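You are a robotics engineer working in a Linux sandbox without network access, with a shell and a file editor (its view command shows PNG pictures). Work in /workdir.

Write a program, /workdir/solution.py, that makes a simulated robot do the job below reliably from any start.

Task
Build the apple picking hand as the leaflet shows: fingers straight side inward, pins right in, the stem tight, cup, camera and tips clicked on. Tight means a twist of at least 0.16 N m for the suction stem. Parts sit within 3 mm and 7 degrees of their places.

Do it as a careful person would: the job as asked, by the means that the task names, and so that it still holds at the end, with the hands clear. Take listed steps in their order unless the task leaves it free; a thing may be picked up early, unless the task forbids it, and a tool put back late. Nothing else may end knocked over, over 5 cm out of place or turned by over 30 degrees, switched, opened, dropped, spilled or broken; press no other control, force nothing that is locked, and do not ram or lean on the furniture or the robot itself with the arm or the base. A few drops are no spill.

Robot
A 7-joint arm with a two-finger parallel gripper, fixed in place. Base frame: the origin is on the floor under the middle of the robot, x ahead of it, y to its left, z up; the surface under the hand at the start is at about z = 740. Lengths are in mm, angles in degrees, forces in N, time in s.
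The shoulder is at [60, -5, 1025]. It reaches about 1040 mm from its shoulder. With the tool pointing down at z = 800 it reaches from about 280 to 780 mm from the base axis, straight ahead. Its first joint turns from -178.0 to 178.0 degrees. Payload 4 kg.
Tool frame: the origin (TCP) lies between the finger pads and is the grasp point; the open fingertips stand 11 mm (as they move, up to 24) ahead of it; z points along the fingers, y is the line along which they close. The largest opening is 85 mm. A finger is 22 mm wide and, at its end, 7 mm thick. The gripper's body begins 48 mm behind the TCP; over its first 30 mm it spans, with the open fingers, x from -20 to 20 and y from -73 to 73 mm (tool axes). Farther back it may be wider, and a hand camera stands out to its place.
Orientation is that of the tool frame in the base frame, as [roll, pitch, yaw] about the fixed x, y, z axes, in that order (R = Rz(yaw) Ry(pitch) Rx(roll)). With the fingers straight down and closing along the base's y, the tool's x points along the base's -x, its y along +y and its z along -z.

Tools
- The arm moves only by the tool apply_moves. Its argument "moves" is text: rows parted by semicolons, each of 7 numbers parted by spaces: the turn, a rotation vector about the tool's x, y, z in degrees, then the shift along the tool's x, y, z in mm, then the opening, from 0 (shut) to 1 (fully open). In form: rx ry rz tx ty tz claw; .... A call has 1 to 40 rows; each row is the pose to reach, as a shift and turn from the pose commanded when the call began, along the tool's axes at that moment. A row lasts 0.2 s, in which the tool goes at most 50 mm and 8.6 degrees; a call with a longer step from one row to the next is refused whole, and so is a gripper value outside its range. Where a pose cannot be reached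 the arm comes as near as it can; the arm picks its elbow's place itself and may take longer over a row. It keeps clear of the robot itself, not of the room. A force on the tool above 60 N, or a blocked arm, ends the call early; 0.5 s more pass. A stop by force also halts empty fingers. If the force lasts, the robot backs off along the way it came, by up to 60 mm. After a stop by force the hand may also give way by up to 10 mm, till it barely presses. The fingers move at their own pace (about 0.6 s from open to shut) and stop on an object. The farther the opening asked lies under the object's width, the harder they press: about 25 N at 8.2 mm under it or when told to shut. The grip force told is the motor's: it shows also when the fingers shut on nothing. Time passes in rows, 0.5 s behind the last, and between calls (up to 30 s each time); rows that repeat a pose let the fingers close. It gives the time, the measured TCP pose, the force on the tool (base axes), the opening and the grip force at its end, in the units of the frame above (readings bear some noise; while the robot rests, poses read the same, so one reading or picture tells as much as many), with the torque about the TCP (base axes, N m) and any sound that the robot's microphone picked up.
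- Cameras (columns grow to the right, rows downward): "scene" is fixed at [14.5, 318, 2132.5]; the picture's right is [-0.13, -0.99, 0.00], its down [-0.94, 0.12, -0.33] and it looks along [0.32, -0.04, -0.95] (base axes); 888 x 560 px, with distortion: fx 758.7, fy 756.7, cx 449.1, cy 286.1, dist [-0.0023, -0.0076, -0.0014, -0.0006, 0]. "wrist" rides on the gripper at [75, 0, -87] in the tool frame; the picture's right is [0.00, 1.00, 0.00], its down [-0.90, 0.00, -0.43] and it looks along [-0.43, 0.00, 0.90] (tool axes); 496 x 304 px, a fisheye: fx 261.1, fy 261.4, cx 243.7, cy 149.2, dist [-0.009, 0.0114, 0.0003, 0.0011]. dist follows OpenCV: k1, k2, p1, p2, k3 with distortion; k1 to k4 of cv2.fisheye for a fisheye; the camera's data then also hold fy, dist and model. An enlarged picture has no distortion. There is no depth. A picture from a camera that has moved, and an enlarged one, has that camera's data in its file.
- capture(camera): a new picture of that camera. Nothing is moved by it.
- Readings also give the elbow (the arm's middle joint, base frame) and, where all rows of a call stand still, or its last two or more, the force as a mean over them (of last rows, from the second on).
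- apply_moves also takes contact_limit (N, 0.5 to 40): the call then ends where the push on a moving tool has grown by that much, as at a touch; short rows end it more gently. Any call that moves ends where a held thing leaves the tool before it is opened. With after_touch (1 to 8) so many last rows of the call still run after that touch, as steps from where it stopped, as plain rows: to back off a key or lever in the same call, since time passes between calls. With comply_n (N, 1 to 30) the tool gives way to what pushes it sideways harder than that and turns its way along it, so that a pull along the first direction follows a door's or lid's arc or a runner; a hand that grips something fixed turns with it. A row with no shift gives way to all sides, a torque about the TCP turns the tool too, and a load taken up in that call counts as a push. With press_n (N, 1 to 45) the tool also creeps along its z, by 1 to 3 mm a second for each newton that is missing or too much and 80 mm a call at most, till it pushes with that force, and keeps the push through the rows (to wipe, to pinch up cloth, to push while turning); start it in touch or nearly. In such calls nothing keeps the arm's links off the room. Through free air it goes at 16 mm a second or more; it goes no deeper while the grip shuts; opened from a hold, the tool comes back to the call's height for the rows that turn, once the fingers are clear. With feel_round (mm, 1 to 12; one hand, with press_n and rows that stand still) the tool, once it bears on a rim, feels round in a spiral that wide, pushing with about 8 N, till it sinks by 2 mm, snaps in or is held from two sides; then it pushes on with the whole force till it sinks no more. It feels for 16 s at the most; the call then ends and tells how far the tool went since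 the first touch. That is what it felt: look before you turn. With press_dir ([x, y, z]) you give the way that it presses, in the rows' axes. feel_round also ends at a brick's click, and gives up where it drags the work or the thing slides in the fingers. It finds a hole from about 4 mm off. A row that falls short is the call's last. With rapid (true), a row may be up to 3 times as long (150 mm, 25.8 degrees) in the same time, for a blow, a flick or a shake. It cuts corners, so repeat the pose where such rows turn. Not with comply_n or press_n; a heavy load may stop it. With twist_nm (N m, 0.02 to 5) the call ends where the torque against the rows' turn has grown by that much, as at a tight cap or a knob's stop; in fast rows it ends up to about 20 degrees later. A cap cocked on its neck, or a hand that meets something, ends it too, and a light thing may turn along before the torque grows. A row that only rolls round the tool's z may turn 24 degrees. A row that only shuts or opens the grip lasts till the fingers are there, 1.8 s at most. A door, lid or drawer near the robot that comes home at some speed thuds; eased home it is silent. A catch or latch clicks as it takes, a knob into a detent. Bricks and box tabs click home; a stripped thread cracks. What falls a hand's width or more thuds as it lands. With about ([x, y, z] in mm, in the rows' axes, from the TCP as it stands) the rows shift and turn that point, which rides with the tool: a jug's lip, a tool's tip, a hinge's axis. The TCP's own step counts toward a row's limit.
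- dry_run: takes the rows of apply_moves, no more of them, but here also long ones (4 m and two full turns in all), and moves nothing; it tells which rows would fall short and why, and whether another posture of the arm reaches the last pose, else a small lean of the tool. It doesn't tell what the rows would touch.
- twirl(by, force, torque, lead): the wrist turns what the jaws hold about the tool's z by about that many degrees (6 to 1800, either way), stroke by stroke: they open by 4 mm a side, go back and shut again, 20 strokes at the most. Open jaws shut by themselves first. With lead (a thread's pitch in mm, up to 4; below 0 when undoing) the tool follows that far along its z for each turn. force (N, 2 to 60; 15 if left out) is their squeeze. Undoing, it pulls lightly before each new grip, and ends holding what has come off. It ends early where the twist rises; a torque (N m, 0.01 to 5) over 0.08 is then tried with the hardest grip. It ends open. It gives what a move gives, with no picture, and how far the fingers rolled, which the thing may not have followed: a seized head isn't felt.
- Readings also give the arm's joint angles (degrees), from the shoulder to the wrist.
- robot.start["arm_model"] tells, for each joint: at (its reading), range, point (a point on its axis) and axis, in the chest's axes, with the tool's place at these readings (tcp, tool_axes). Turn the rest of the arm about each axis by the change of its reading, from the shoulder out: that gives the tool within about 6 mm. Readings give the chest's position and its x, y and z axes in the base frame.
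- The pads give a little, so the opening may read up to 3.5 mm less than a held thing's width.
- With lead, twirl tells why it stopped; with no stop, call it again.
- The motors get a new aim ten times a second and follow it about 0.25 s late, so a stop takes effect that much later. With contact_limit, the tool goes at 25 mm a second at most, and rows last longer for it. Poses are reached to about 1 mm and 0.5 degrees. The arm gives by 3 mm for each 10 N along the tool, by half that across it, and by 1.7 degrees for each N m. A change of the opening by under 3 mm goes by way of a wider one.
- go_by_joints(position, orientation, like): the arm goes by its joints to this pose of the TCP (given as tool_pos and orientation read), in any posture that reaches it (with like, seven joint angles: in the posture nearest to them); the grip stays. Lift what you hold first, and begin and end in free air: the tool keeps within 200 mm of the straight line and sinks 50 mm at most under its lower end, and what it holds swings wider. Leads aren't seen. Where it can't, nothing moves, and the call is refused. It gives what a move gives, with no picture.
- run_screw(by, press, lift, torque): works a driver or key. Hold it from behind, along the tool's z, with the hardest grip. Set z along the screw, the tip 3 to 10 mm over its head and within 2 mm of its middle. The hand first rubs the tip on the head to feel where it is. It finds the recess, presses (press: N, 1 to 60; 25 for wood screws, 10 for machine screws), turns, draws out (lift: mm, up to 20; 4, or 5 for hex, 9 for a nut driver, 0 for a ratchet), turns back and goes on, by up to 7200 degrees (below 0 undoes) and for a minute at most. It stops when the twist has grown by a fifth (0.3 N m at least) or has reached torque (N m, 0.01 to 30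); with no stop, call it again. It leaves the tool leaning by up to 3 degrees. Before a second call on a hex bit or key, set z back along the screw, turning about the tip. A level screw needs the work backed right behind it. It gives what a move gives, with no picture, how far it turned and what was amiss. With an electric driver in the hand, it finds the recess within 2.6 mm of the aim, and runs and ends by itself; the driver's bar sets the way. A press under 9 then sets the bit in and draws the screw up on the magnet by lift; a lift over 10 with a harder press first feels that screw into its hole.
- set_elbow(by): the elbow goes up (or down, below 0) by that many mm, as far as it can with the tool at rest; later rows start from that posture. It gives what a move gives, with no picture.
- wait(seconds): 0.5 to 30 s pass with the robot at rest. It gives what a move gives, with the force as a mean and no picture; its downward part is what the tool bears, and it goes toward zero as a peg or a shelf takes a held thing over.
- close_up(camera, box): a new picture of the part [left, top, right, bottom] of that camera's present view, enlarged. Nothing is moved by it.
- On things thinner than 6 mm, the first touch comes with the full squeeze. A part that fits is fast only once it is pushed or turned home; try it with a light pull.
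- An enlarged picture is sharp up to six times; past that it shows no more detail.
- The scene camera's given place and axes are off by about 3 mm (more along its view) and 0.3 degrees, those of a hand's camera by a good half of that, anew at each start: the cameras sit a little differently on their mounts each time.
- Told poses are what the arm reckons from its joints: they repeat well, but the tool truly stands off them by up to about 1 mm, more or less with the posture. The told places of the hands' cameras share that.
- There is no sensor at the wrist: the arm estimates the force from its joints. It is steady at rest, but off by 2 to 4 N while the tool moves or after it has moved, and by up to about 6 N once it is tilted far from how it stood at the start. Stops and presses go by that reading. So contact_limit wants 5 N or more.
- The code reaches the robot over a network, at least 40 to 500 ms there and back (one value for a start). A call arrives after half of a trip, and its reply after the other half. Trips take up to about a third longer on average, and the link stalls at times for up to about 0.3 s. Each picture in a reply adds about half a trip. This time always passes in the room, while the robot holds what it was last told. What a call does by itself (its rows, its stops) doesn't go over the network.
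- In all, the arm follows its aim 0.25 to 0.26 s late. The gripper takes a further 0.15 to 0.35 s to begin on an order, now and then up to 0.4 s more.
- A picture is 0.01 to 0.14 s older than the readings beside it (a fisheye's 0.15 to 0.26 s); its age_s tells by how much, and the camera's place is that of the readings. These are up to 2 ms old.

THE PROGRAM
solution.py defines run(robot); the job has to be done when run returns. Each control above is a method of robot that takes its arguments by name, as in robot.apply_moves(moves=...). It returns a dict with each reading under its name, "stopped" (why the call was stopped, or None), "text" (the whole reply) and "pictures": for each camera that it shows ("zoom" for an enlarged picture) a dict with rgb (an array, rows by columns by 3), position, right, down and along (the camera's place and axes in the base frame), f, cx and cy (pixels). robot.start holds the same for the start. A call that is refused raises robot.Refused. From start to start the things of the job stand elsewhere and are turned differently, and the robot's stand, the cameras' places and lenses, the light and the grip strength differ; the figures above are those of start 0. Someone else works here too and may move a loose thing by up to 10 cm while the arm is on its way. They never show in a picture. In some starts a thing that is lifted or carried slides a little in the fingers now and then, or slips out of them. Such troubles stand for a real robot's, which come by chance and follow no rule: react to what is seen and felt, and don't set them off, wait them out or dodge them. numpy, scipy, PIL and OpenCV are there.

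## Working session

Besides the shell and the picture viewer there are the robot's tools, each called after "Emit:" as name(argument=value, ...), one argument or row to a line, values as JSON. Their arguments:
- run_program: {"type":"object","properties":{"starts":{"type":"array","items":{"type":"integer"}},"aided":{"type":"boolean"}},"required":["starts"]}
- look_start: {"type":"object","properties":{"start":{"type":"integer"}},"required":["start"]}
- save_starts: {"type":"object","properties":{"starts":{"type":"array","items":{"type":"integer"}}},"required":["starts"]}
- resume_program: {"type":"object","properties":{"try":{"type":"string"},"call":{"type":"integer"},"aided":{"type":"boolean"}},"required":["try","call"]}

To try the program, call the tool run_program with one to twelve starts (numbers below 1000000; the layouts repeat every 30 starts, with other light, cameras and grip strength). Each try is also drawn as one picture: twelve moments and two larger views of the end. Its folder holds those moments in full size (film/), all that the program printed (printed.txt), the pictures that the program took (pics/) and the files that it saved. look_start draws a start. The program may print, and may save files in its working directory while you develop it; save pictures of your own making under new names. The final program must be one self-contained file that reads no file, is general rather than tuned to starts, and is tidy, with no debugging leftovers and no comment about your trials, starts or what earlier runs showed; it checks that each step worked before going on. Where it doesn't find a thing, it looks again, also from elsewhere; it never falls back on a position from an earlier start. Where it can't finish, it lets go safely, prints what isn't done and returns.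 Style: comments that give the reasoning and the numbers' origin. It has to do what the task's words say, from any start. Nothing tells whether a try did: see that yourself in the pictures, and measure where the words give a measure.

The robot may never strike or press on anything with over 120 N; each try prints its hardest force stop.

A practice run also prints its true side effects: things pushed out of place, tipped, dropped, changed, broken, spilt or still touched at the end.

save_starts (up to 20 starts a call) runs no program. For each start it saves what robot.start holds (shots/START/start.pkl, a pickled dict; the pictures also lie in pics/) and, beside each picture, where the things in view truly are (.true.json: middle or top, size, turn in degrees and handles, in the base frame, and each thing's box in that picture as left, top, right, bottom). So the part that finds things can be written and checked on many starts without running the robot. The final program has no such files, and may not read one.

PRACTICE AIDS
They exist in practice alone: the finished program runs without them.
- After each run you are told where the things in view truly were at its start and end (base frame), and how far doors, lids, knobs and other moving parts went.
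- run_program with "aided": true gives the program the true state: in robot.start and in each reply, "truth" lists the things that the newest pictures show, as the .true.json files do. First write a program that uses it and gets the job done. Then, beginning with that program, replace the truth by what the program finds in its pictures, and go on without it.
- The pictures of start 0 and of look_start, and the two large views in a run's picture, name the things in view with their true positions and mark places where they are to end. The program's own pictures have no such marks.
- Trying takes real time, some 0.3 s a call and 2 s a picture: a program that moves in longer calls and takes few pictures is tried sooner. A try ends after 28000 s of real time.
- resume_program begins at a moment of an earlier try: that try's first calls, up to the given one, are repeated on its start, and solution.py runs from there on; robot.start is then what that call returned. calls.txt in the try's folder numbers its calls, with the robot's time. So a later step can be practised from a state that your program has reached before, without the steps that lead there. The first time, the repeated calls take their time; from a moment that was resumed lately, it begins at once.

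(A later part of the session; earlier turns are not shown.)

```bash
cd /workdir/dev; cat src/40_world.py src/60_plan.py
```

```text
# --------------------------------------------------------------------------------------
# What stands where. Every picture checks all the things that it shows and adds new ones,
# so parts that were moved or dropped are found just as they were at first.
# --------------------------------------------------------------------------------------
class Thing(Body):
    """Something on the table. host is the rack or the palm that it sits in, seat its place on the palm."""

    def __init__(self, kind, pose, height, host=None):
        super().__init__(kind.shape, pose)
        self.kind, self.host, self.seat = kind, host, None
        self.height = height        # of its origin over the table; one picture can't tell it well
        self.score, self.scale = 0.0, 0.0       # how well and at how many pixels per mm it was seen
        self.view = None                        # the view that last showed it
        self.tumbled = False                    # whether its pose took several views to find
        self.fast = self.checked = False        # once seated: clicked or screwed tight; seen to be home

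    @property
    def upright(self):
        return abs(self.pose[2, 2]) > 0.98

    @property
    def settled(self):
        """Whether its pose is beyond doubt. A leaning part can pass for a flat one with up to 0.75."""
        return self.tumbled or self.score >= (0.8 if self.host is None else SURE)


class World:
    def __init__(self):
        self.things, self.table = [], TABLE_Z
        self.vacated = []       # spots of the table where parts have stood
        self.anchor = None      # the palm's pose as it was first measured closely

    def one(self, kind):
        return next((thing for thing in self.things if thing.kind is kind), None)

    @property
    def palm(self):
        return self.one(PALM)

    def loose(self, kind):
        return [thing for thing in self.things if thing.kind is kind and thing.seat is None]

    def seated(self, seat):
        return next((thing for thing in self.things if thing.seat is seat), None)

    def missing(self, kind):
        return sum(thing.kind is kind and thing.score >= SURE for thing in self.things) < len(kind.seats)

    def besides(self, thing):
        return [other for other in self.things if other is not thing]

    def refine(self, view, thing, others, reach=10, yaws=(0,)):
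        """A copy of the thing, fitted to the picture within reach of where it is taken to be."""
        kind, scale = thing.kind, view.scale(thing.middle)
        pose = shift(Z * (self.table + thing.height - thing.pose[2, 3])) @ thing.pose
        others = others + [Body(kind.content.shape, pose @ slot) for slot in kind.slots]
        pose = view.sweep(kind.shape, [turn_about(thing.middle, Z * yaw) @ pose for yaw in yaws],
                          grid(reach, 1.5 / scale), others, kind.colour)
        tilt_play = 0.1 if thing.upright and thing.host is None else 1.5
        found = Thing(kind, pose, thing.height, thing.host)
        found.pose = view.fit(found, others, (3, 3, 0.3, tilt_play, tilt_play, 4))
        found.score, found.scale = view.match(found, others, kind.colour if kind in PARTS else None), scale
        found.view = view
        return found

    def track(self, view, thing):
        """Bring a thing's pose up to date. False if the view would show it but doesn't."""
        others = [other for other in self.besides(thing) if other.score >= SURE or other.kind not in PARTS]
        if view.edges(thing, others).share_seen < 0.5:
            return True
        found = self.refine(view, thing, others, yaws=(0,) if thing.kind.round and thing.upright else (0, -3, 3))
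        closer = found.scale > 0.6 * thing.scale
        if found.score < (SURE if thing.kind in PARTS and closer and not thing.tumbled else LIKELY):
            return False
        if (closer and not thing.tumbled) or (found.score >= SURE and (closer or apart(found.pose, thing.pose)[0] > 5)):
            thing.pose, thing.score, thing.scale = found.pose, found.score, found.scale
        thing.view = view
        return True

    def anchor_palm(self, pose):
        """The palm is screwed down: where it seems to have shifted, the frame has, and all else with it."""
        offset = shift((pose - self.palm.pose)[:3, 3])
        for thing in self.things:
            thing.pose = offset @ thing.pose
        self.palm.pose = self.anchor = pose
        self.table = pose[2, 3] - DISC_HEIGHT

    def sight_palm(self, view):
        """Put the palm, with what is on it, where this view has it. False if the view doesn't show it well.

        The arm's error differs from posture to posture, so each step needs its own sighting.
        All of them set out from the anchor, lest their errors add up.
        """
        palm, others = Body(PALM.shape, self.anchor), self.besides(self.palm)
        start = view.sweep(palm.shape, [palm.pose], grid(5, 1.5 / view.scale(palm.middle)), others)
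        palm.pose = view.fit(palm, others, (3, 3, 0.15, 0.01, 0.01, 1), start=start)
        if view.edges(palm, others).share_seen < 0.15 or view.match(palm, others) < 0.45:
            return False
        change = palm.pose @ inverse(self.palm.pose)
        for thing in self.things:
            if thing.kind is PALM or thing.seat is not None:
                thing.pose = change @ thing.pose
        return True

    def find_fixture(self, view, kind, patches):
        """The palm by its disc, the holder by its socket, or a rack by the parts in it."""
        if kind.content:
            looks = [stocked(kind, numbers) for count in (3, 2, 1) for numbers in itertools.combinations(range(3), count)]
        else:
            looks = [(kind.shape, kind.shape.solids[kind is HOLDER])]
        height = DISC_HEIGHT * (kind is PALM)
        others = [thing for thing in self.things if thing.kind not in (kind, kind.content) and thing.score >= SURE]
        best = None
        for blob, (shape, corners) in itertools.product(patches, looks):
            upright = shift(Z * (self.table + height))
            if max(view.lay_on(blob, corners, turn(Z * yaw) @ upright)[0] for yaw in range(0, 180, 20)) < 0.3:
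                continue
            laid = [view.lay_on(blob, corners, turn(Z * yaw) @ upright) for yaw in range(0, 360, 3)]
            most = max(overlap for overlap, _ in laid)
            poses = [pose for overlap, pose in laid if overlap > 0.75 * most]
            scale = view.scale(poses[0][:3, 3])
            body = Body(shape, view.sweep(shape, poses, grid(9, 2 / scale), []))
            body.pose = view.fit(body, others, (3, 3, 0.3, 0.05, 0.05, 4))
            score = view.match(body, others)
            if score > (best.score if best else 0.5) and view.edges(body, others).share_seen > 0.6:
                best = Thing(kind, body.pose, height)
                best.score, best.scale = score, scale
                if score > 0.7:
                    break
        return best

    def find_palm(self, view):
        return self.find_fixture(view, PALM, blobs(view.masks['pale'] & ~view.cover(view.screens), bridge=3))

    def find_leaflet(self, view):
        """It stands behind the palm and faces the robot; its edges tell just where."""
        ground = shift(-DISC_HEIGHT * Z) @ self.palm.pose @ shift(170 * X)
        step = 2.5 / view.scale(ground[:3, 3])
        offsets = grid(300, step)
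        offsets = offsets[np.abs(offsets[:, 0]) < 90] @ ground[:3, :3].T
        pose = view.sweep(LEAFLET.shape, [ground @ turn(Z * yaw) for yaw in range(-16, 17, 2)],
                          offsets, [], LEAFLET.colour)
        return self.refine(view, Thing(LEAFLET, pose, 0.0), [], yaws=np.arange(-2, 2.1, 0.5))

    def find_part(self, view, kind, blob):
        """The likeliest way in which a part of this kind, in a rack or on the table, makes this blob."""
        corners = kind.shape.painted_corners
        others = [thing for thing in self.things if thing.score >= SURE or thing.kind not in PARTS]
        found = [self.refine(view, Thing(kind, rack.pose @ slot, slot[2, 3], rack), others, reach=4)
                 for rack in self.things if rack.kind.content is kind
                 for slot in rack.kind.slots if view.overlap(blob, place(rack.pose @ slot, corners)) > 0.12]
        found = [part for part in found
                 if not any(other.kind is kind and apart(other.pose, part.pose)[0] < 15 for other in others)]
        for rest in kind.rests:
            if max((part.score for part in found), default=0) > (0.7 if found and found[0].host else 0.85):
                break
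            alike = kind.round and abs(rest[2, 2]) > 0.98
            laid = [view.lay_on(blob, corners, shift(Z * self.table) @ turn(Z * yaw) @ rest)
                    for yaw in range(0, 360, 360 if alike else 6)]
            # A blob's shape leaves in doubt which end is which, so each quarter turn gets its chance.
            for quarter in range(0, len(laid), 15):
                overlap, pose = max(laid[quarter:quarter + 15], key=lambda pair: pair[0])
                if overlap > 0.3:
                    found.append(self.refine(view, Thing(kind, pose, rest[2, 3]), others, reach=6,
                                             yaws=(0,) if alike else (0, -4, 4, -10, 10)))
        found = [part for part in found
                 if part.host is not None or not any(part.touches(other, -2) for other in others)]
        # Where the picture is too coarse to tell, a part most likely stands as it was put out.
        return max(found, key=lambda part: part.score + 0.12 * (part.pose[2, 2] > 0.98) / part.scale, default=None)

    def find_tumbled(self, views, kind, spot):
        """A part near spot that lies anyhow, on or against other things, from views of several sides."""
        guesses = [part for part in self.loose(kind)
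                   if np.linalg.norm((part.middle - spot)[:2]) < (15 if part.settled else 60)]
        self.things = [thing for thing in self.things if thing not in guesses]
        others = [thing for thing in self.things if thing.score >= SURE or thing.kind not in PARTS]

        def rated(part):
            weights = [view.edges(part, others).share_seen + 1e-6 for view in views]
            part.score = np.average([max(view.match(part, others, colour) for colour in {kind.colour, kind.hue})
                                     for view in views], weights=weights) * min(1, sum(weights))
            return part

        def fitted(pose):
            for _ in range(2):
                pose = views[0].fit(Body(kind.shape, pose), others, (3, 3, 3, 15, 15, 15), also=views[1:])
            part = Thing(kind, pose, pose[2, 3] - self.table)
            for seat in kind.seats:
                if self.seated(seat) is None and any(np.all(np.less(apart(self.palm.pose @ seat @ twin, pose), (3, 10)))
                                                     for twin in kind.twins):
                    part.host, part.seat = self.palm, seat
            return part

        def possible(part):
            return part.seat is not None or (part.heights.min() > self.table - 3
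                                             and not any(part.touches(other, -4) for other in others))

        known = [thing for thing in others if thing.kind is kind]
        patches = {view: [blob for colour in {kind.colour, kind.hue} for blob in self.patches(view, colour, known)
                          if cv2.contourArea(blob) < (2 * kind.shape.radius * view.scale(spot + 80 * Z)) ** 2][:12]
                   for view in views}
        meetings = [(point, pairs) for point, pairs in triangulate(patches, self.table + np.arange(4, 170, 2))
                    if np.linalg.norm((point - spot)[:2]) < 90]
        found = [fitted(pose) for point, pairs in meetings[:4]
                 for pose in poses_by_outline(kind.shape.painted_corners, point, pairs)]
        # A free fit always does a little better than one that keeps to the table.
        best = max(map(rated, guesses + list(filter(possible, found))),
                   key=lambda part: part.score + 0.05 * (part in guesses), default=None)
        if best is None or best.score < SURE:
            return None
        best.tumbled, best.view, best.scale = True, views[-1], views[-1].scale(best.middle)
        self.things.append(best)
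        return best

    def patches(self, view, colour, known, bridge=5):
        """Blobs of a colour on the table that neither the robot, the leaflet nor these things account for."""
        screened = view.cover([*view.screens, self.one(LEAFLET)], grow=5)
        found = blobs(view.masks[colour] & ~screened & ~view.cover(known), bridge)
        ground = found and view.masks['brown'] | screened | view.cover(self.things)

        def on_table(blob):
            """Within the arm's reach and with table all round, unlike a leaf on the floor."""
            middle = centroid(blob)
            around = middle + ring(np.linalg.norm(blob - middle, axis=1).max() + 5, 0)[:, :2]
            distance = np.linalg.norm((view.cast(middle, self.table) - SHOULDER)[:2])
            return 200 < distance < 980 and view.read(ground, around).mean() > 0.7

        return list(filter(on_table, found))

    def unexplained(self, view, colour, wanted, gone=(), bridge=5):
        """Any thing has pale, grey or dark spots, but only its like shares a part's hue."""
        known = [thing for thing in self.things if not (thing in gone and thing.kind is wanted)
                 and (colour in ('pale', 'grey', 'dark') or thing.kind is wanted)]
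        return self.patches(view, colour, known, bridge)

    def hints(self, view, kind):
        """Spots where the view shows at least 30 square mm of a part's colour, but no part for sure."""
        doubtful = [part for part in self.loose(kind) if part.score < SURE]
        spots = [(view.cast(centroid(blob), self.table + 20), cv2.contourArea(blob))
                 for blob in self.unexplained(view, kind.colour, kind, doubtful)[:3]]
        return [spot for spot, area in spots if area > 30 * view.scale(spot) ** 2]

    def update(self, view):
        """Check the known things against the view, then account for the colours that are left over."""
        doubtful = [thing for thing in self.things if thing.kind in PARTS and thing.seat is None
                    and thing.score < SURE and view.frames(view.project(thing.middle))]
        self.things = [thing for thing in self.things if thing not in doubtful]
        gone = [thing for thing in self.things
                if thing.kind not in (PALM, LEAFLET) and thing.seat is None and not self.track(view, thing)]
        self.things = [thing for thing in self.things if thing not in gone or thing.kind not in PARTS]

        for kind in (FINGER_RACK, PIN_RACK, FINGER, PIN, CUP, STEM, TIP, HOLDER, CAMERA, FILTER):
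            if kind in PARTS:
                # Parts that overlap in the picture make one blob, which gives them up one by one.
                for _ in kind.seats:
                    count = len(self.things)
                    for blob in self.unexplained(view, kind.colour, kind, gone)[:6]:
                        part = self.find_part(view, kind, blob)
                        if part is not None and part.score > LIKELY:
                            self.things.append(part)
                    if len(self.things) == count:
                        break
            elif self.one(kind) in (None, *gone):
                if kind.content:
                    pitch = int(SLOT_OFFSETS[-1] * view.scale(view.cast(view.centre, self.table)))
                    patches = self.unexplained(view, kind.content.colour, kind, gone, pitch)
                else:
                    patches = self.unexplained(view, 'grey', kind, gone)
                found = self.find_fixture(view, kind, patches)
                if found is not None:
                    # Whatever was taken to be in the old one, or where the new one stands, is found anew.
                    self.things = [thing for thing in self.things if kind not in (thing.kind, thing.host and thing.host.kind)
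                                   and not (thing.kind in PARTS and thing.touches(found, -2))] + [found]


# --------------------------------------------------------------------------------------
# Planning: a grasp has to suit both where the part is and where it goes.
# --------------------------------------------------------------------------------------
STAND_OFF = 50.0        # the hand waits this far back from a grasp: clear of the part, which is mid-picture
MARGINS = (6, 2, 0.8)   # from loose neighbours: roomy if it can be had, at the least the error of a look
SNUG = 1.2              # from the table and from what the part sits in, which are measured closely
LEANS = (0, 6, 12, 18, 24, 31, 40, 50, 60, 70, 80, 90)

# A place for a part: its pose there, the ways out (lists of shifts), what it sits in, its seat.
Berth = collections.namedtuple('Berth', 'pose exits host seat')
# The part's pose in the tool frame, its width between the pads, and how poor a hold that is.
Grasp = collections.namedtuple('Grasp', 'hold width cost')
# The tool's pose at a berth, the part's way out, and how wide the jaws may open there.
Visit = collections.namedtuple('Visit', 'berth tool exit opening cost')
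# Which part to take, by what grasp and visit, and the berth to bring it to.
Plan = collections.namedtuple('Plan', 'part grasp visit goal')


@functools.lru_cache(maxsize=None)
def grasps_of(kind):
    """All ways to hold a part: the hand leans about the line along which the pads close."""
    grasps = []
    for (number, (grip, width, floor)), lean, side, across, rise in itertools.product(
            enumerate([*kind.grips, *kind.hauls]), LEANS, (1, -1), (11, 7.5, 4.5), (0, 3, 7)):
        haul = number >= len(kind.grips)
        if (lean == 0 and (side < 0 or across < 11)) or (haul and (rise or lean not in (0, 31, 60, 90))):
            continue
        sin, cos = np.sin(np.radians(lean)) + 1e-9, np.cos(np.radians(lean)) + 1e-9
        # The pads' leading corner reaches past the part's axis by across, and the axis leaves the
        # pads, by their end or by their side, at the grip's floor.
        abreast = np.array([side * (11 - across * cos), 0, fingertip(width) - across * sin])
        inside = min(across * sin / cos, (22 - across * cos) / sin)
        hold = frame(Y, np.array([side * sin, 0, -cos]), abreast) @ shift(-Z * (inside + floor + rise))
        cost = (4 if haul else 0.3 * number) + (11 - across) ** 2 / 20 + rise / 3
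        grasps.append(Grasp(hold @ inverse(grip), width, cost))
    return grasps


def socket_berth(kind, pose, host, seat=None):
    """A part leaves a seat or a slot along its axis; a pin must also clear the finger's bulge."""
    depth = (host.kind if seat is None else kind).depth + (14 if kind is PIN else 8)
    return Berth(pose, [[pose[:3, 2] * depth]], host, seat)


class Planner:
    def __init__(self, world, arm):
        self.world, self.arm = world, arm

    def clear(self, bodies, obstacles, margin, host=None):
        def room(thing):
            return min(margin, SNUG) if host is not None and host in (thing, thing.host) else margin

        return (all(body.heights.min() > self.world.table + min(margin, SNUG) for body in bodies)
                and not any(body.touches(thing, room(thing)) for body in bodies for thing in obstacles))

    def table_berth(self, pose):
        """From the table a part goes straight up, or first out from under the palm's rim."""
        away = unit((pose[:3, 3] - self.world.palm.pose[:3, 3]) * (1, 1, 0))
        return Berth(pose, [[30 * Z]] + [[3 * Z + out * away, 30 * Z + out * away] for out in (15, 35)], None, None)

    def berth_of(self, part):
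        if part.host is None:
            return self.table_berth(part.pose)
        return socket_berth(part.kind, part.pose, part.host, part.seat)

    def seat_pose(self, kind, seat):
        """A tip's seat is its finger's stud, which the play in the socket lets stand up to 3 mm off."""
        if kind is TIP:
            number = next(n for n, other in enumerate(TIP.seats) if other is seat)
            return self.world.seated(FINGER.seats[number]).pose @ inverse(FINGER.seats[number]) @ seat
        return self.world.palm.pose @ seat

    def free_spots(self, obstacles):
        """The two roomiest spots within easy reach. Lying between things, they are on the table."""
        middles = np.array([thing.middle for thing in obstacles if thing.score >= SURE or thing.kind not in PARTS])
        spots = np.vstack([(a + b) / 2 for a, b in itertools.combinations([*middles, *self.world.vacated], 2)]
                          + self.world.vacated) * (1, 1, 0) + Z * self.world.table
        taken = np.vstack([place(thing.pose, thing.shape.probes[::3]) for thing in obstacles])
        room = np.linalg.norm(spots[:, None, :2] - taken[:, :2], axis=2).min(axis=1)
        merit = np.minimum(room, 110) - 0.2 * np.abs(np.linalg.norm((spots - SHOULDER)[:, :2], axis=1) - 520)
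        return spots[np.argsort(-merit)[:2]]

    def seat_berth(self, kind, seat):
        return socket_berth(kind, self.seat_pose(kind, seat), self.world.palm, seat)

    def free_seats(self, kind):
        return [self.seat_berth(kind, seat) for seat in kind.seats if self.world.seated(seat) is None]

    def stopovers(self, kind, obstacles):
        """Lists of berths from which a new grasp can do better, the handiest first."""
        rack = self.world.one(FINGER_RACK)
        if rack and kind is FINGER:
            yield [socket_berth(kind, rack.pose @ slot, rack) for slot in rack.kind.slots
                   if not any(apart(rack.pose @ slot, other.pose)[0] < 20 for other in self.world.loose(kind))]
        spots = self.free_spots(obstacles)
        for rest in kind.rests:
            # Laid crosswise to the arm, a part can be taken from either end with the camera either way.
            standing = rest[2, 2] > 0.98
            yield [self.table_berth(shift(spot + Z * (0 if standing else 3))
                                    @ turn(Z * (heading(spot - SHOULDER) + yaw - heading(rest[:3, 2]))) @ rest)
                   for spot in spots for yaw in ((0, 45, 90, 135) if standing and not kind.round else (100, 260))]

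    def options(self, kind, grasp, berths):
        """(cost, berth, tool pose) for all the poses within the arm's range, the cheapest first."""
        if not berths:
            return []
        tools = np.array([berth.pose for berth in berths])[:, None] @ kind.twins @ inverse(grasp.hold)
        lifted = np.array([shift(berth.exits[0][-1]) for berth in berths])[:, None] @ tools
        costs = np.max([strain(poses) for poses in (tools, tools @ shift(-STAND_OFF * Z), lifted)], axis=0)
        # The root makes a plan stick once the hand has turned to it.
        costs += 0.3 * np.linalg.norm(tools[..., :3, :3] - self.arm.pose[:3, :3], axis=(-1, -2)) ** 0.5
        return sorted(((costs[at], berths[at[0]], tools[at]) for at in zip(*np.nonzero(np.isfinite(costs)))),
                      key=lambda option: option[0])

    def visit(self, kind, grasp, options, obstacles, margin, budget=np.inf):
        """The first of the options at which the hand, open or holding the part, comes and goes freely."""
        def and_above(pose):
            return [pose] + [within_reach(shift(Z * up) @ pose) for up in (35, 70, 110, 150)]

        def hand_clear(poses, opening):
            return all(self.clear(hand_bodies(pose, opening), obstacles, margin, berth.host) for pose in poses)

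        def exit_clear(exit):
            poses = [shift(exit[0] / 2) @ tool, shift(exit[0]) @ tool, *and_above(shift(exit[-1]) @ tool)]
            in_the_way = [thing for thing in obstacles if berth.host is None or berth.host not in (thing, thing.host)]
            return hand_clear(poses, grasp.width) and not any(
                Body(kind.shape, pose @ grasp.hold).touches(thing, margin - 3) for pose in poses for thing in in_the_way)

        for cost, berth, tool in options:
            if cost >= budget:
                break
            if not hand_clear([tool], grasp.width):
                continue
            way_in = [tool, tool @ shift(-Z * STAND_OFF / 2), *and_above(tool @ shift(-Z * STAND_OFF))]
            spare = next((spare for spare in (16, 8) if hand_clear(way_in, grasp.width + spare)), None)
            exit = spare and next((exit for exit in berth.exits if exit_clear(exit)), None)
            if exit:
                return Visit(berth, tool, exit, grasp.width + spare, cost)
        return None

    def carry(self, part, berths, obstacles):
        """The cheapest plan that takes a part to one of these berths, or None."""
        kind, grasps = part.kind, grasps_of(part.kind)
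        starts = [self.options(kind, grasp, [self.berth_of(part)]) for grasp in grasps]
        ends = [here and self.options(kind, grasp, berths) for grasp, here in zip(grasps, starts)]
        # A tight fit costs as much as leaning by 35 degrees at both ends.
        bounds = sorted((grasps[n].cost + starts[n][0][0] + ends[n][0][0] + 3 * tight, n, tight)
                        for n in range(len(grasps)) if ends[n] for tight in range(len(MARGINS)))
        best, least = None, np.inf
        for bound, n, tight in bounds:
            if bound >= least:
                break
            spent = grasps[n].cost + 3 * tight
            first = self.visit(kind, grasps[n], starts[n], obstacles, MARGINS[tight], least - spent - ends[n][0][0])
            second = first and self.visit(kind, grasps[n], ends[n], obstacles, MARGINS[tight], least - spent - first.cost)
            if second:
                best, least = Plan(part, grasps[n], first, second.berth), spent + first.cost + second.cost
        return best

    def plan(self, part):
        """What to carry where, so that this part gets to a seat or at least a step nearer."""
        kind, world = part.kind, self.world
        obstacles = world.besides(part)
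        plan = self.carry(part, self.free_seats(kind), obstacles)
        if plan is None and kind is FINGER:
            # A hand that has to lean to reach the rack can't serve the far socket. A finger that is
            # in already can be taken upright, though, and so move over to make room.
            for other in filter(None, map(world.seated, kind.seats)):
                if plan is None and self.carry(part, [self.seat_berth(kind, other.seat)],
                                               [thing for thing in obstacles if thing is not other]):
                    plan = self.carry(other, self.free_seats(kind), world.besides(other))
        for berths in self.stopovers(kind, obstacles) if plan is None else ():
            plan = plan or self.carry(part, berths, obstacles)
        if plan is None:
            raise Trouble(f'the hand has no room to take the {kind.name}')
        return plan

    def put(self, kind, grasp, goal):
        """The visit that sets the held part down: at goal if the grasp still allows it; with no goal, aside."""
        def choices():
            if goal is not None:
                yield [goal if goal.seat is None else self.seat_berth(kind, goal.seat)]
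                yield self.free_seats(kind)
            yield from self.stopovers(kind, self.world.things)
            # If it can't be set on a side of its own, it is lowered to the table just as it hangs.
            tools = [upright_tool(spot, roll) for spot in self.free_spots(self.world.things) for roll in (0, 90)]
            hanging = Body(kind.shape, upright_tool(np.zeros(3), 0) @ grasp.hold)
            rise = max(-hanging.heights.min(), fingertip(grasp.width) + 2)
            yield [self.table_berth(shift(rise * Z) @ tool @ grasp.hold) for tool in tools]

        for berths in choices():
            options = self.options(kind, grasp, berths)
            # The last margin lets a part that has slid a little still go in.
            for margin in (*MARGINS, -1.5):
                visit = self.visit(kind, grasp, options, self.world.things, margin)
                if visit:
                    return visit
        raise Trouble(f'there is no room to put the {kind.name} down')

    def route(self, goal, opening, load=()):
        """Poses that take the hand, with the bodies in load (tool frame), up, across and down to goal."""
        def bodies(tool):
            return hand_bodies(tool, opening) + [Body(body.shape, tool @ body.pose) for body in load]

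        def raised(tool, floor):
            return within_reach(shift(Z * max(0, floor - min(body.heights.min() for body in bodies(tool)))) @ tool)

        start, things = self.arm.aim, self.world.things
        length, angle = apart(start, goal)
        direct = between(start, goal, 15)
        if length < 8 and angle < 6:
            return direct
        if length < 140 and angle < 35 and all(self.clear(bodies(pose), things, 5) for pose in direct):
            return direct
        # Loose things may have been moved unseen, so the hand crosses above the tallest of them.
        lowest = max([self.world.table + 45] + [thing.heights.max() for thing in things
                                                if thing.kind not in (PALM, LEAFLET) and thing.seat is None]) + 18
        for floor in lowest + np.arange(0, 260, 25):
            up, over = raised(start, floor), raised(goal, floor)
            across = crossing(up, over, self.arm.joints[6])
            halves = [blend(a, b, 0.5) for a, b in zip([up, *across], across)]
            if all(self.clear(bodies(pose), things, 12) for pose in across + halves):
                return between(start, up, 25) + across + between(over, goal, 25)
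        raise Trouble('there is no clear way for the hand')
```

Emit:
run_program(
  starts=[60,61,62,63,64,65,66,67],
)

```text
start 60: the program ran to its end; ended at 1708 s after 669 calls; force stops 0; side effects: picker filter is still touched; picture: runs/017_start60/film.png
truly, at the start (base frame, mm): picker finger middle [519.0, 498.0, 805.0], turned -92.0 degrees; locking pin middle [586.0, 164.0, 774.0], turned -61.0 degrees; picker finger middle [517.0, 448.0, 805.0], turned -92.0 degrees; locking pin middle [610.0, 120.0, 774.0], turned -61.0 degrees; picker finger middle [515.0, 398.0, 805.0], turned -92.0 degrees; locking pin middle [634.0, 76.0, 774.0], turned -61.0 degrees; air filter middle [492.0, -91.0, 753.0], turned -81.0 degrees; finger tip middle [455.0, 357.0, 752.0], turned 74.0 degrees; finger tip middle [349.0, 472.0, 752.0], turned 50.0 degrees; finger tip middle [444.0, 593.0, 752.0], turned 154.0 degrees; suction stem middle [476.0, 182.0, 758.0], turned 55.0 degrees; suction cup middle [452.0, 13.0, 759.0], turned 34.0 degrees; camera module middle [615.0, -27.0, 757.0], turned 41.0 degrees; pin holder middle [606.0, 118.0, 762.0], turned -61.0 degrees; camera holder middle [550.0, -20.0, 752.0], turned -90.0 degrees; leaflet middle [794.0, 180.0, 873.0], turned -93.0 degrees
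truly, at the end (base frame, mm): picker finger middle [576.0, 265.0, 845.0], turned -60.0 degrees; locking pin middle [496.0, 310.0, 802.0], turned -89.0 degrees; picker finger middle [518.0, 453.0, 806.0], turned -92.0 degrees; locking pin middle [576.0, 264.0, 802.0], turned -149.0 degrees; picker finger middle [515.0, 423.0, 812.0], turned -93.0 degrees; locking pin middle [577.0, 356.0, 802.0], turned 149.0 degrees; air filter middle [118.0, -10.0, 746.0], turned -164.0 degrees; finger tip middle [455.0, 357.0, 752.0], turned 74.0 degrees; finger tip middle [349.0, 472.0, 752.0], turned 50.0 degrees; finger tip middle [444.0, 593.0, 752.0], turned 154.0 degrees; suction stem middle [550.0, 310.0, 835.0], turned -145.0 degrees; suction cup middle [550.0, 310.0, 861.0], turned -154.0 degrees; camera module middle [595.0, 311.0, 811.0], turned 90.0 degrees; finger holder middle [518.0, 454.0, 754.0], turned -92.0 degrees; leaflet middle [794.0, 180.0, 873.0], turned -93.0 degrees; pin holder middle [605.0, 116.0, 762.0], turned -60.0 degrees
[191] FAILED no air filter was found
[572] FAILED no finger was found

start 61: the program ran to its end; ended at 2015 s after 734 calls; force stops 0; side effects: none; picture: runs/017_start61/film.png
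truly, at the start (base frame, mm): picker finger middle [745.0, 477.0, 805.0], turned -121.0 degrees; locking pin middle [708.0, 101.0, 774.0], turned -90.0 degrees; picker finger middle [720.0, 434.0, 805.0], turned -121.0 degrees; locking pin middle [708.0, 51.0, 774.0], turned -90.0 degrees; picker finger middle [694.0, 391.0, 805.0], turned -121.0 degrees; locking pin middle [708.0, 1.0, 774.0], turned -90.0 degrees; air filter middle [588.0, -69.0, 753.0], turned 170.0 degrees; finger tip middle [561.0, 213.0, 752.0], turned 62.0 degrees; finger tip middle [436.0, 259.0, 752.0], turned 105.0 degrees; finger tip middle [588.0, 458.0, 752.0], turned -95.0 degrees; suction stem middle [479.0, 128.0, 758.0], turned -105.0 degrees; suction cup middle [558.0, 65.0, 759.0], turned -101.0 degrees; camera module middle [767.0, 106.0, 757.0], turned -29.0 degrees; camera holder middle [650.0, -120.0, 752.0], turned -90.0 degrees; pin holder middle [703.0, 51.0, 762.0], turned -90.0 degrees
truly, at the end (base frame, mm): picker finger middle [467.0, 380.0, 750.0], turned -57.0 degrees; locking pin middle [677.0, 257.0, 802.0], turned 138.0 degrees; picker finger middle [676.0, 165.0, 845.0], turned -61.0 degrees; locking pin middle [597.0, 210.0, 802.0], turned 84.0 degrees; picker finger middle [676.0, 256.0, 845.0], turned 61.0 degrees; finger tip middle [561.0, 213.0, 752.0], turned 62.0 degrees; finger tip middle [436.0, 259.0, 752.0], turned 105.0 degrees; finger tip middle [588.0, 459.0, 752.0], turned -96.0 degrees; suction stem middle [650.0, 210.0, 835.0], turned 175.0 degrees; suction cup middle [650.0, 210.0, 861.0], turned 98.0 degrees; camera module middle [695.0, 211.0, 811.0], turned -90.0 degrees; finger holder middle [723.0, 440.0, 754.0], turned -121.0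 degrees; leaflet middle [914.0, 211.0, 873.0], turned -91.0 degrees; pin holder middle [702.0, 51.0, 762.0], turned -90.0 degrees
[377] FAILED no finger was found

start 62: the program ran to its end; ended at 1703 s after 736 calls; force stops 0; side effects: none; picture: runs/017_start62/film.png
truly, at the start (base frame, mm): picker finger middle [602.0, 525.0, 805.0], turned -91.0 degrees; locking pin middle [635.0, 120.0, 774.0], turned -94.0 degrees; picker finger middle [601.0, 475.0, 805.0], turned -91.0 degrees; locking pin middle [631.0, 71.0, 774.0], turned -94.0 degrees; picker finger middle [600.0, 425.0, 805.0], turned -91.0 degrees; locking pin middle [627.0, 21.0, 774.0], turned -94.0 degrees; air filter middle [662.0, 267.0, 753.0], turned 174.0 degrees; finger tip middle [482.0, 255.0, 752.0], turned 5.0 degrees; finger tip middle [424.0, 339.0, 752.0], turned 79.0 degrees; finger tip middle [540.0, 563.0, 752.0], turned -104.0 degrees; suction stem middle [525.0, 131.0, 758.0], turned 95.0 degrees; suction cup middle [376.0, -8.0, 759.0], turned 108.0 degrees; camera module middle [462.0, 75.0, 757.0], turned -109.0 degrees; pin holder middle [627.0, 71.0, 762.0], turned -94.0 degrees; camera holder middle [600.0, -120.0, 752.0], turned -90.0 degrees
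truly, at the end (base frame, mm): picker finger middle [550.0, 525.0, 763.0], turned -89.0 degrees; locking pin middle [622.0, 145.0, 759.0], turned 140.0 degrees; picker finger middle [626.0, 165.0, 845.0], turned -60.0 degrees; locking pin middle [627.0, 256.0, 802.0], turned 152.0 degrees; picker finger middle [547.0, 211.0, 845.0], turned 180.0 degrees; locking pin middle [547.0, 210.0, 802.0], turned -90.0 degrees; air filter middle [562.0, 477.0, 746.0], turned -20.0 degrees; finger tip middle [482.0, 255.0, 752.0], turned 5.0 degrees; finger tip middle [424.0, 339.0, 752.0], turned 79.0 degrees; finger tip middle [540.0, 563.0, 752.0], turned -104.0 degrees; suction stem middle [600.0, 210.0, 835.0], turned 109.0 degrees; suction cup middle [600.0, 210.0, 861.0], turned 108.0 degrees; camera module middle [645.0, 211.0, 812.0], turned -90.0 degrees; pin holder middle [624.0, 71.0, 762.0], turned -94.0 degrees; leaflet middle [828.0, 317.0, 873.0], turned -87.0 degrees; camera holder middle [600.0, -120.0, 752.0], turned -90.0 degrees
[142] FAILED the air filter could not be fitted
[525] FAILED no finger was found
[734] FAILED the pin could not be fitted

start 63: the program crashed; ended at 3174 s after 1100 calls; force stops 0; side effects: none; picture: runs/017_start63/film.png
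truly, at the start (base frame, mm): picker finger middle [576.0, 494.0, 805.0], turned -103.0 degrees; locking pin middle [586.0, 116.0, 774.0], turned -82.0 degrees; picker finger middle [564.0, 446.0, 805.0], turned -103.0 degrees; locking pin middle [593.0, 67.0, 774.0], turned -82.0 degrees; picker finger middle [553.0, 397.0, 805.0], turned -103.0 degrees; locking pin middle [600.0, 17.0, 774.0], turned -82.0 degrees; air filter middle [518.0, 344.0, 753.0], turned -1.0 degrees; finger tip middle [401.0, 290.0, 752.0], turned 78.0 degrees; finger tip middle [359.0, 350.0, 752.0], turned 110.0 degrees; finger tip middle [406.0, 389.0, 752.0], turned -84.0 degrees; suction stem middle [457.0, 104.0, 758.0], turned -35.0 degrees; suction cup middle [450.0, 29.0, 759.0], turned -99.0 degrees; camera module middle [685.0, -5.0, 757.0], turned -116.0 degrees; finger holder middle [566.0, 452.0, 754.0], turned -103.0 degrees
truly, at the end (base frame, mm): picker finger middle [497.0, 210.0, 845.0], turned -180.0 degrees; locking pin middle [584.0, 116.0, 773.0], turned -82.0 degrees; picker finger middle [510.0, 439.0, 758.0], turned -118.0 degrees; locking pin middle [577.0, 256.0, 802.0], turned 149.0 degrees; picker finger middle [577.0, 164.0, 845.0], turned -60.0 degrees; locking pin middle [600.0, 16.0, 774.0], turned -82.0 degrees; air filter middle [560.0, 234.0, 798.0], turned -121.0 degrees; finger tip middle [401.0, 290.0, 752.0], turned 78.0 degrees; finger tip middle [359.0, 350.0, 752.0], turned 110.0 degrees; finger tip middle [406.0, 389.0, 752.0], turned -84.0 degrees; suction stem middle [550.0, 210.0, 835.0], turned -33.0 degrees; suction cup middle [550.0, 210.0, 861.0], turned -98.0 degrees; camera module middle [595.0, 210.0, 811.0], turned 90.0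 degrees; pin holder middle [588.0, 66.0, 762.0], turned -81.0 degrees; camera holder middle [550.0, -120.0, 752.0], turned -90.0 degrees; leaflet middle [817.0, 319.0, 873.0], turned -95.0 degrees
[626] FAILED no air filter was found
[1049] FAILED no finger was found
Traceback (most recent call last):
  File "solution.py", line 2055, in run
    try: _run(r)
         ~~~~^^^
  File "solution.py", line 1940, in run
    builder.build()
    ~~~~~~~~~~~~~^^
  File "solution.py", line 1919, in build
    self.fit_all(kind)
    ~~~~~~~~~~~~^^^^^^
  File "solution.py", line 2091, in _fa2
    try: _fa(s, kind)
         ~~~^^^^^^^^^
  File "solution.py", line 1909, in fit_all
    self.take(part)
    ~~~~~~~~~^^^^^^
  File "solution.py", line 1631, in take
    self.draw_pin(part, visit)
    ~~~~~~~~~~~~~^^^^^^^^^^^^^
  File "solution.py", line 1656, in draw_pin
    arm.pinch(PIN.grips[0][1])
    ~~~~~~~~~^^^^^^^^^^^^^^^^^
  File "solution.py", line 1135, in pinch
    self.grip(width - 1.5)
    ~~~~~~~~~^^^^^^^^^^^^^
  File "solution.py", line 1129, in grip
    self.follow([self.aim])
    ~~~~~~~~~~~^^^^^^^^^^^^
  File "solution.py", line 1107, in follow
    stopped = self.call('apply_moves', moves=self.rows(rows), **limits)['stopped']
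              ~~~~~~~~~^^^^^^^^^^^^^^^^^^^^^^^^^^^^^^^^^^^^^^^^^^^^^^^^
  File "solution.py", line 1085, in call
    reply = getattr(self.robot, control)(**arguments)
  File "solution.py", line 1984, in call
    if s.n > _MAX: raise SystemError('too many calls')
                   ^^^^^^^^^^^^^^^^^^^^^^^^^^^^^^^^^^^
SystemError: too many calls

start 64: the program ran to its end; ended at 1805 s after 689 calls; force stops 0; side effects: none; picture: runs/017_start64/film.png
truly, at the start (base frame, mm): picker finger middle [699.0, 395.0, 805.0], turned -86.0 degrees; locking pin middle [724.0, 68.0, 774.0], turned -117.0 degrees; picker finger middle [702.0, 345.0, 805.0], turned -86.0 degrees; locking pin middle [702.0, 23.0, 774.0], turned -117.0 degrees; picker finger middle [706.0, 296.0, 805.0], turned -86.0 degrees; locking pin middle [679.0, -21.0, 774.0], turned -117.0 degrees; air filter middle [578.0, 137.0, 753.0], turned -164.0 degrees; finger tip middle [613.0, 290.0, 752.0], turned -177.0 degrees; finger tip middle [586.0, 338.0, 752.0], turned -164.0 degrees; finger tip middle [550.0, 517.0, 752.0], turned 90.0 degrees; suction stem middle [506.0, 185.0, 758.0], turned 79.0 degrees; suction cup middle [464.0, 6.0, 759.0], turned 85.0 degrees; camera module middle [754.0, -137.0, 757.0], turned -14.0 degrees; camera holder middle [650.0, -120.0, 752.0], turned -90.0 degrees; pin holder middle [697.0, 25.0, 762.0], turned -117.0 degrees
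truly, at the end (base frame, mm): picker finger middle [598.0, 210.0, 845.0], turned 180.0 degrees; locking pin middle [680.0, 159.0, 801.0], turned 11.0 degrees; picker finger middle [676.0, 165.0, 845.0], turned -60.0 degrees; locking pin middle [702.0, 24.0, 774.0], turned -117.0 degrees; picker finger middle [676.0, 256.0, 845.0], turned 60.0 degrees; finger tip middle [672.0, 170.0, 899.0], turned 47.0 degrees; finger tip middle [604.0, 210.0, 899.0], turned -165.0 degrees; finger tip middle [673.0, 250.0, 899.0], turned 90.0 degrees; suction stem middle [650.0, 210.0, 835.0], turned 87.0 degrees; suction cup middle [650.0, 210.0, 861.0], turned 85.0 degrees; camera module middle [773.0, -35.0, 756.0], turned -73.0 degrees; leaflet middle [881.0, 171.0, 873.0], turned -92.0 degrees; finger holder middle [702.0, 351.0, 754.0], turned -87.0 degrees; pin holder middle [697.0, 26.0, 762.0], turned -117.0 degrees
[242] FAILED no camera was found
[584] FAILED the pin could not be fitted

start 65: the program crashed; ended at 2759 s after 1100 calls; force stops 0; side effects: picker pin is still touched; picture: runs/017_start65/film.png
truly, at the start (base frame, mm): picker finger middle [620.0, 375.0, 805.0], turned -75.0 degrees; locking pin middle [599.0, -28.0, 774.0], turned -67.0 degrees; picker finger middle [633.0, 327.0, 805.0], turned -75.0 degrees; locking pin middle [619.0, -73.0, 774.0], turned -67.0 degrees; picker finger middle [646.0, 278.0, 805.0], turned -75.0 degrees; locking pin middle [639.0, -119.0, 774.0], turned -67.0 degrees; air filter middle [469.0, 12.0, 753.0], turned 55.0 degrees; finger tip middle [519.0, 8.0, 752.0], turned 39.0 degrees; finger tip middle [546.0, 196.0, 752.0], turned -19.0 degrees; finger tip middle [513.0,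 322.0, 752.0], turned 172.0 degrees; suction stem middle [358.0, 59.0, 758.0], turned 23.0 degrees; suction cup middle [443.0, -91.0, 759.0], turned -119.0 degrees; camera module middle [441.0, 84.0, 757.0], turned 105.0 degrees; pin holder middle [615.0, -75.0, 762.0], turned -67.0 degrees; camera holder middle [550.0, -220.0, 752.0], turned -90.0 degrees
truly, at the end (base frame, mm): picker finger middle [576.0, 156.0, 845.0], turned 60.0 degrees; locking pin middle [497.0, 111.0, 802.0], turned -91.0 degrees; picker finger middle [498.0, 110.0, 845.0], turned 180.0 degrees; locking pin middle [577.0, 64.0, 802.0], turned 29.0 degrees; picker finger middle [576.0, 65.0, 845.0], turned -60.0 degrees; locking pin middle [601.0, -138.0, 773.0], turned -76.0 degrees; air filter middle [531.0, 81.0, 798.0], turned 119.0 degrees; finger tip middle [519.0, 8.0, 752.0], turned 39.0 degrees; finger tip middle [546.0, 196.0, 752.0], turned -19.0 degrees; finger tip middle [513.0, 322.0, 752.0], turned 172.0 degrees; suction stem middle [550.0, 110.0, 835.0], turned -7.0 degrees; suction cup middle [550.0, 110.0, 861.0], turned -118.0 degrees; camera module middle [595.0, 110.0, 811.0], turned 90.0 degrees; pin holder middle [586.0, -90.0, 762.0], turned -77.0 degrees; camera holder middle [550.0, -220.0, 752.0], turned -90.0 degrees; leaflet middle [819.0, 110.0, 873.0], turned -89.0 degrees
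[510] FAILED the air filter could not be fitted
Traceback (most recent call last):
  File "solution.py", line 2055, in run
    try: _run(r)
         ~~~~^^^
  File "solution.py", line 1940, in run
    builder.build()
    ~~~~~~~~~~~~~^^
  File "solution.py", line 1919, in build
    self.fit_all(kind)
    ~~~~~~~~~~~~^^^^^^
  File "solution.py", line 2091, in _fa2
    try: _fa(s, kind)
         ~~~^^^^^^^^^
  File "solution.py", line 1909, in fit_all
    self.take(part)
    ~~~~~~~~~^^^^^^
  File "solution.py", line 1631, in take
    self.draw_pin(part, visit)
    ~~~~~~~~~~~~~^^^^^^^^^^^^^
  File "solution.py", line 1658, in draw_pin
    moved = self.world.refine(arm.hand_view(WIDE), rack, [], reach=36, yaws=range(-8, 9, 2))
                              ~~~~~~~~~~~~~^^^^^^
  File "solution.py", line 2009, in g
    r = f(self, *a, **k); after(self, r, pre, *a); return r
  File "solution.py", line 1170, in hand_view
    picture = self.call('close_up', camera='wrist', box=list(box))['pictures']['zoom']
              ~~~~~~~~~^^^^^^^^^^^^^^^^^^^^^^^^^^^^^^^^^^^^^^^^^^^
  File "solution.py", line 1085, in call
    reply = getattr(self.robot, control)(**arguments)
  File "solution.py", line 1984, in call
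    if s.n > _MAX: raise SystemError('too many calls')
                   ^^^^^^^^^^^^^^^^^^^^^^^^^^^^^^^^^^^
SystemError: too many calls

start 66: the program ran to its end; ended at 2011 s after 930 calls; force stops 0; side effects: picker tip on the floor; picture: runs/017_start66/film.png
truly, at the start (base frame, mm): picker finger middle [647.0, 421.0, 805.0], turned -109.0 degrees; locking pin middle [564.0, 69.0, 774.0], turned -54.0 degrees; picker finger middle [630.0, 374.0, 805.0], turned -109.0 degrees; locking pin middle [594.0, 29.0, 774.0], turned -54.0 degrees; picker finger middle [614.0, 326.0, 805.0], turned -109.0 degrees; locking pin middle [623.0, -11.0, 774.0], turned -54.0 degrees; air filter middle [416.0, 193.0, 753.0], turned 91.0 degrees; finger tip middle [401.0, 307.0, 752.0], turned -35.0 degrees; finger tip middle [521.0, 355.0, 752.0], turned 19.0 degrees; finger tip middle [515.0, 417.0, 752.0], turned 26.0 degrees; suction stem middle [407.0, 76.0, 758.0], turned 88.0 degrees; suction cup middle [346.0, -78.0, 759.0], turned 46.0 degrees; camera module middle [615.0, -160.0, 757.0], turned -133.0 degrees; pin holder middle [590.0, 26.0, 762.0], turned -54.0 degrees; finger holder middle [632.0, 380.0, 754.0], turned -109.0 degrees; leaflet middle [831.0, 211.0, 873.0], turned -99.0 degrees
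truly, at the end (base frame, mm): picker finger middle [576.0, 206.0, 845.0], turned 60.0 degrees; locking pin middle [497.0, 160.0, 802.0], turned -90.0 degrees; picker finger middle [498.0, 160.0, 845.0], turned -180.0 degrees; picker finger middle [576.0, 115.0, 845.0], turned -60.0 degrees; locking pin middle [634.0, 25.0, 746.0], turned 25.0 degrees; finger tip middle [573.0, 200.0, 899.0], turned 19.0 degrees; finger tip middle [573.0, 120.0, 899.0], turned 25.0 degrees; suction stem middle [550.0, 160.0, 835.0], turned 100.0 degrees; suction cup middle [550.0, 160.0, 861.0], turned 92.0 degrees; camera module middle [595.0, 160.0, 812.0], turned -90.0 degrees
[717] FAILED the pin could not be fitted
[928] FAILED no finger tip was found

start 67: the program crashed; ended at 3328 s after 1100 calls; force stops 0; side effects: picker filter on the floor; picture: runs/017_start67/film.png
truly, at the start (base frame, mm): picker finger middle [716.0, 243.0, 805.0], turned -65.0 degrees; locking pin middle [695.0, -101.0, 774.0], turned -84.0 degrees; picker finger middle [738.0, 198.0, 805.0], turned -65.0 degrees; locking pin middle [701.0, -151.0, 774.0], turned -84.0 degrees; picker finger middle [759.0, 153.0, 805.0], turned -65.0 degrees; locking pin middle [706.0, -201.0, 774.0], turned -84.0 degrees; air filter middle [661.0, -18.0, 753.0], turned -83.0 degrees; finger tip middle [570.0, 223.0, 752.0], turned 123.0 degrees; finger tip middle [508.0, 119.0, 752.0], turned -90.0 degrees; finger tip middle [573.0, 150.0, 752.0], turned -47.0 degrees; suction stem middle [738.0, 28.0, 758.0], turned -90.0 degrees; suction cup middle [615.0, -120.0, 759.0], turned -80.0 degrees; camera module middle [549.0, -34.0, 757.0], turned 43.0 degrees; pin holder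 middle [696.0, -152.0, 762.0], turned -84.0 degrees; camera holder middle [650.0, -270.0, 752.0], turned -90.0 degrees
truly, at the end (base frame, mm): picker finger middle [665.0, 220.0, 762.0], turned -66.0 degrees; locking pin middle [695.0, -101.0, 774.0], turned -84.0 degrees; picker finger middle [676.0, 15.0, 845.0], turned -60.0 degrees; locking pin middle [701.0, -151.0, 774.0], turned -84.0 degrees; picker finger middle [598.0, 60.0, 845.0], turned -180.0 degrees; locking pin middle [706.0, -201.0, 774.0], turned -84.0 degrees; finger tip middle [570.0, 223.0, 752.0], turned 123.0 degrees; finger tip middle [508.0, 119.0, 752.0], turned -90.0 degrees; finger tip middle [573.0, 150.0, 752.0], turned -47.0 degrees; suction stem middle [650.0, 60.0, 835.0], turned -116.0 degrees; suction cup middle [650.0, 60.0, 861.0], turned -88.0 degrees; camera module middle [695.0, 60.0, 811.0], turned 90.0 degrees; camera holder middle [650.0, -270.0, 752.0], turned -90.0 degrees; pin holder middle [696.0, -152.0, 762.0], turned -84.0 degrees; leaflet middle [924.0, 55.0, 873.0], turned -93.0 degrees
[299] FAILED no air filter was found
Traceback (most recent call last):
  File "solution.py", line 2055, in run
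    try: _run(r)
         ~~~~^^^
  File "solution.py", line 1940, in run
    builder.build()
    ~~~~~~~~~~~~~^^
  File "solution.py", line 1919, in build
    self.fit_all(kind)
    ~~~~~~~~~~~~^^^^^^
  File "solution.py", line 2091, in _fa2
    try: _fa(s, kind)
         ~~~^^^^^^^^^
  File "solution.py", line 1907, in fit_all
    part, misses = self.locate(kind), 0
                   ~~~~~~~~~~~^^^^^^
  File "solution.py", line 1592, in locate
    self.muster(kind)
    ~~~~~~~~~~~^^^^^^
  File "solution.py", line 1585, in muster
    self.study(kind, spot)
    ~~~~~~~~~~^^^^^^^^^^^^
  File "solution.py", line 1555, in study
    views.append(self.look())
                 ~~~~~~~~~^^
  File "solution.py", line 1474, in look
    view = self.arm.hand_view(WIDE)
  File "solution.py", line 2009, in g
    r = f(self, *a, **k); after(self, r, pre, *a); return r
  File "solution.py", line 1170, in hand_view
    picture = self.call('close_up', camera='wrist', box=list(box))['pictures']['zoom']
              ~~~~~~~~~^^^^^^^^^^^^^^^^^^^^^^^^^^^^^^^^^^^^^^^^^^^
  File "solution.py", line 1085, in call
    reply = getattr(self.robot, control)(**arguments)
  File "solution.py", line 1984, in call
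    if s.n > _MAX: raise SystemError('too many calls')
                   ^^^^^^^^^^^^^^^^^^^^^^^^^^^^^^^^^^^
SystemError: too many calls
```

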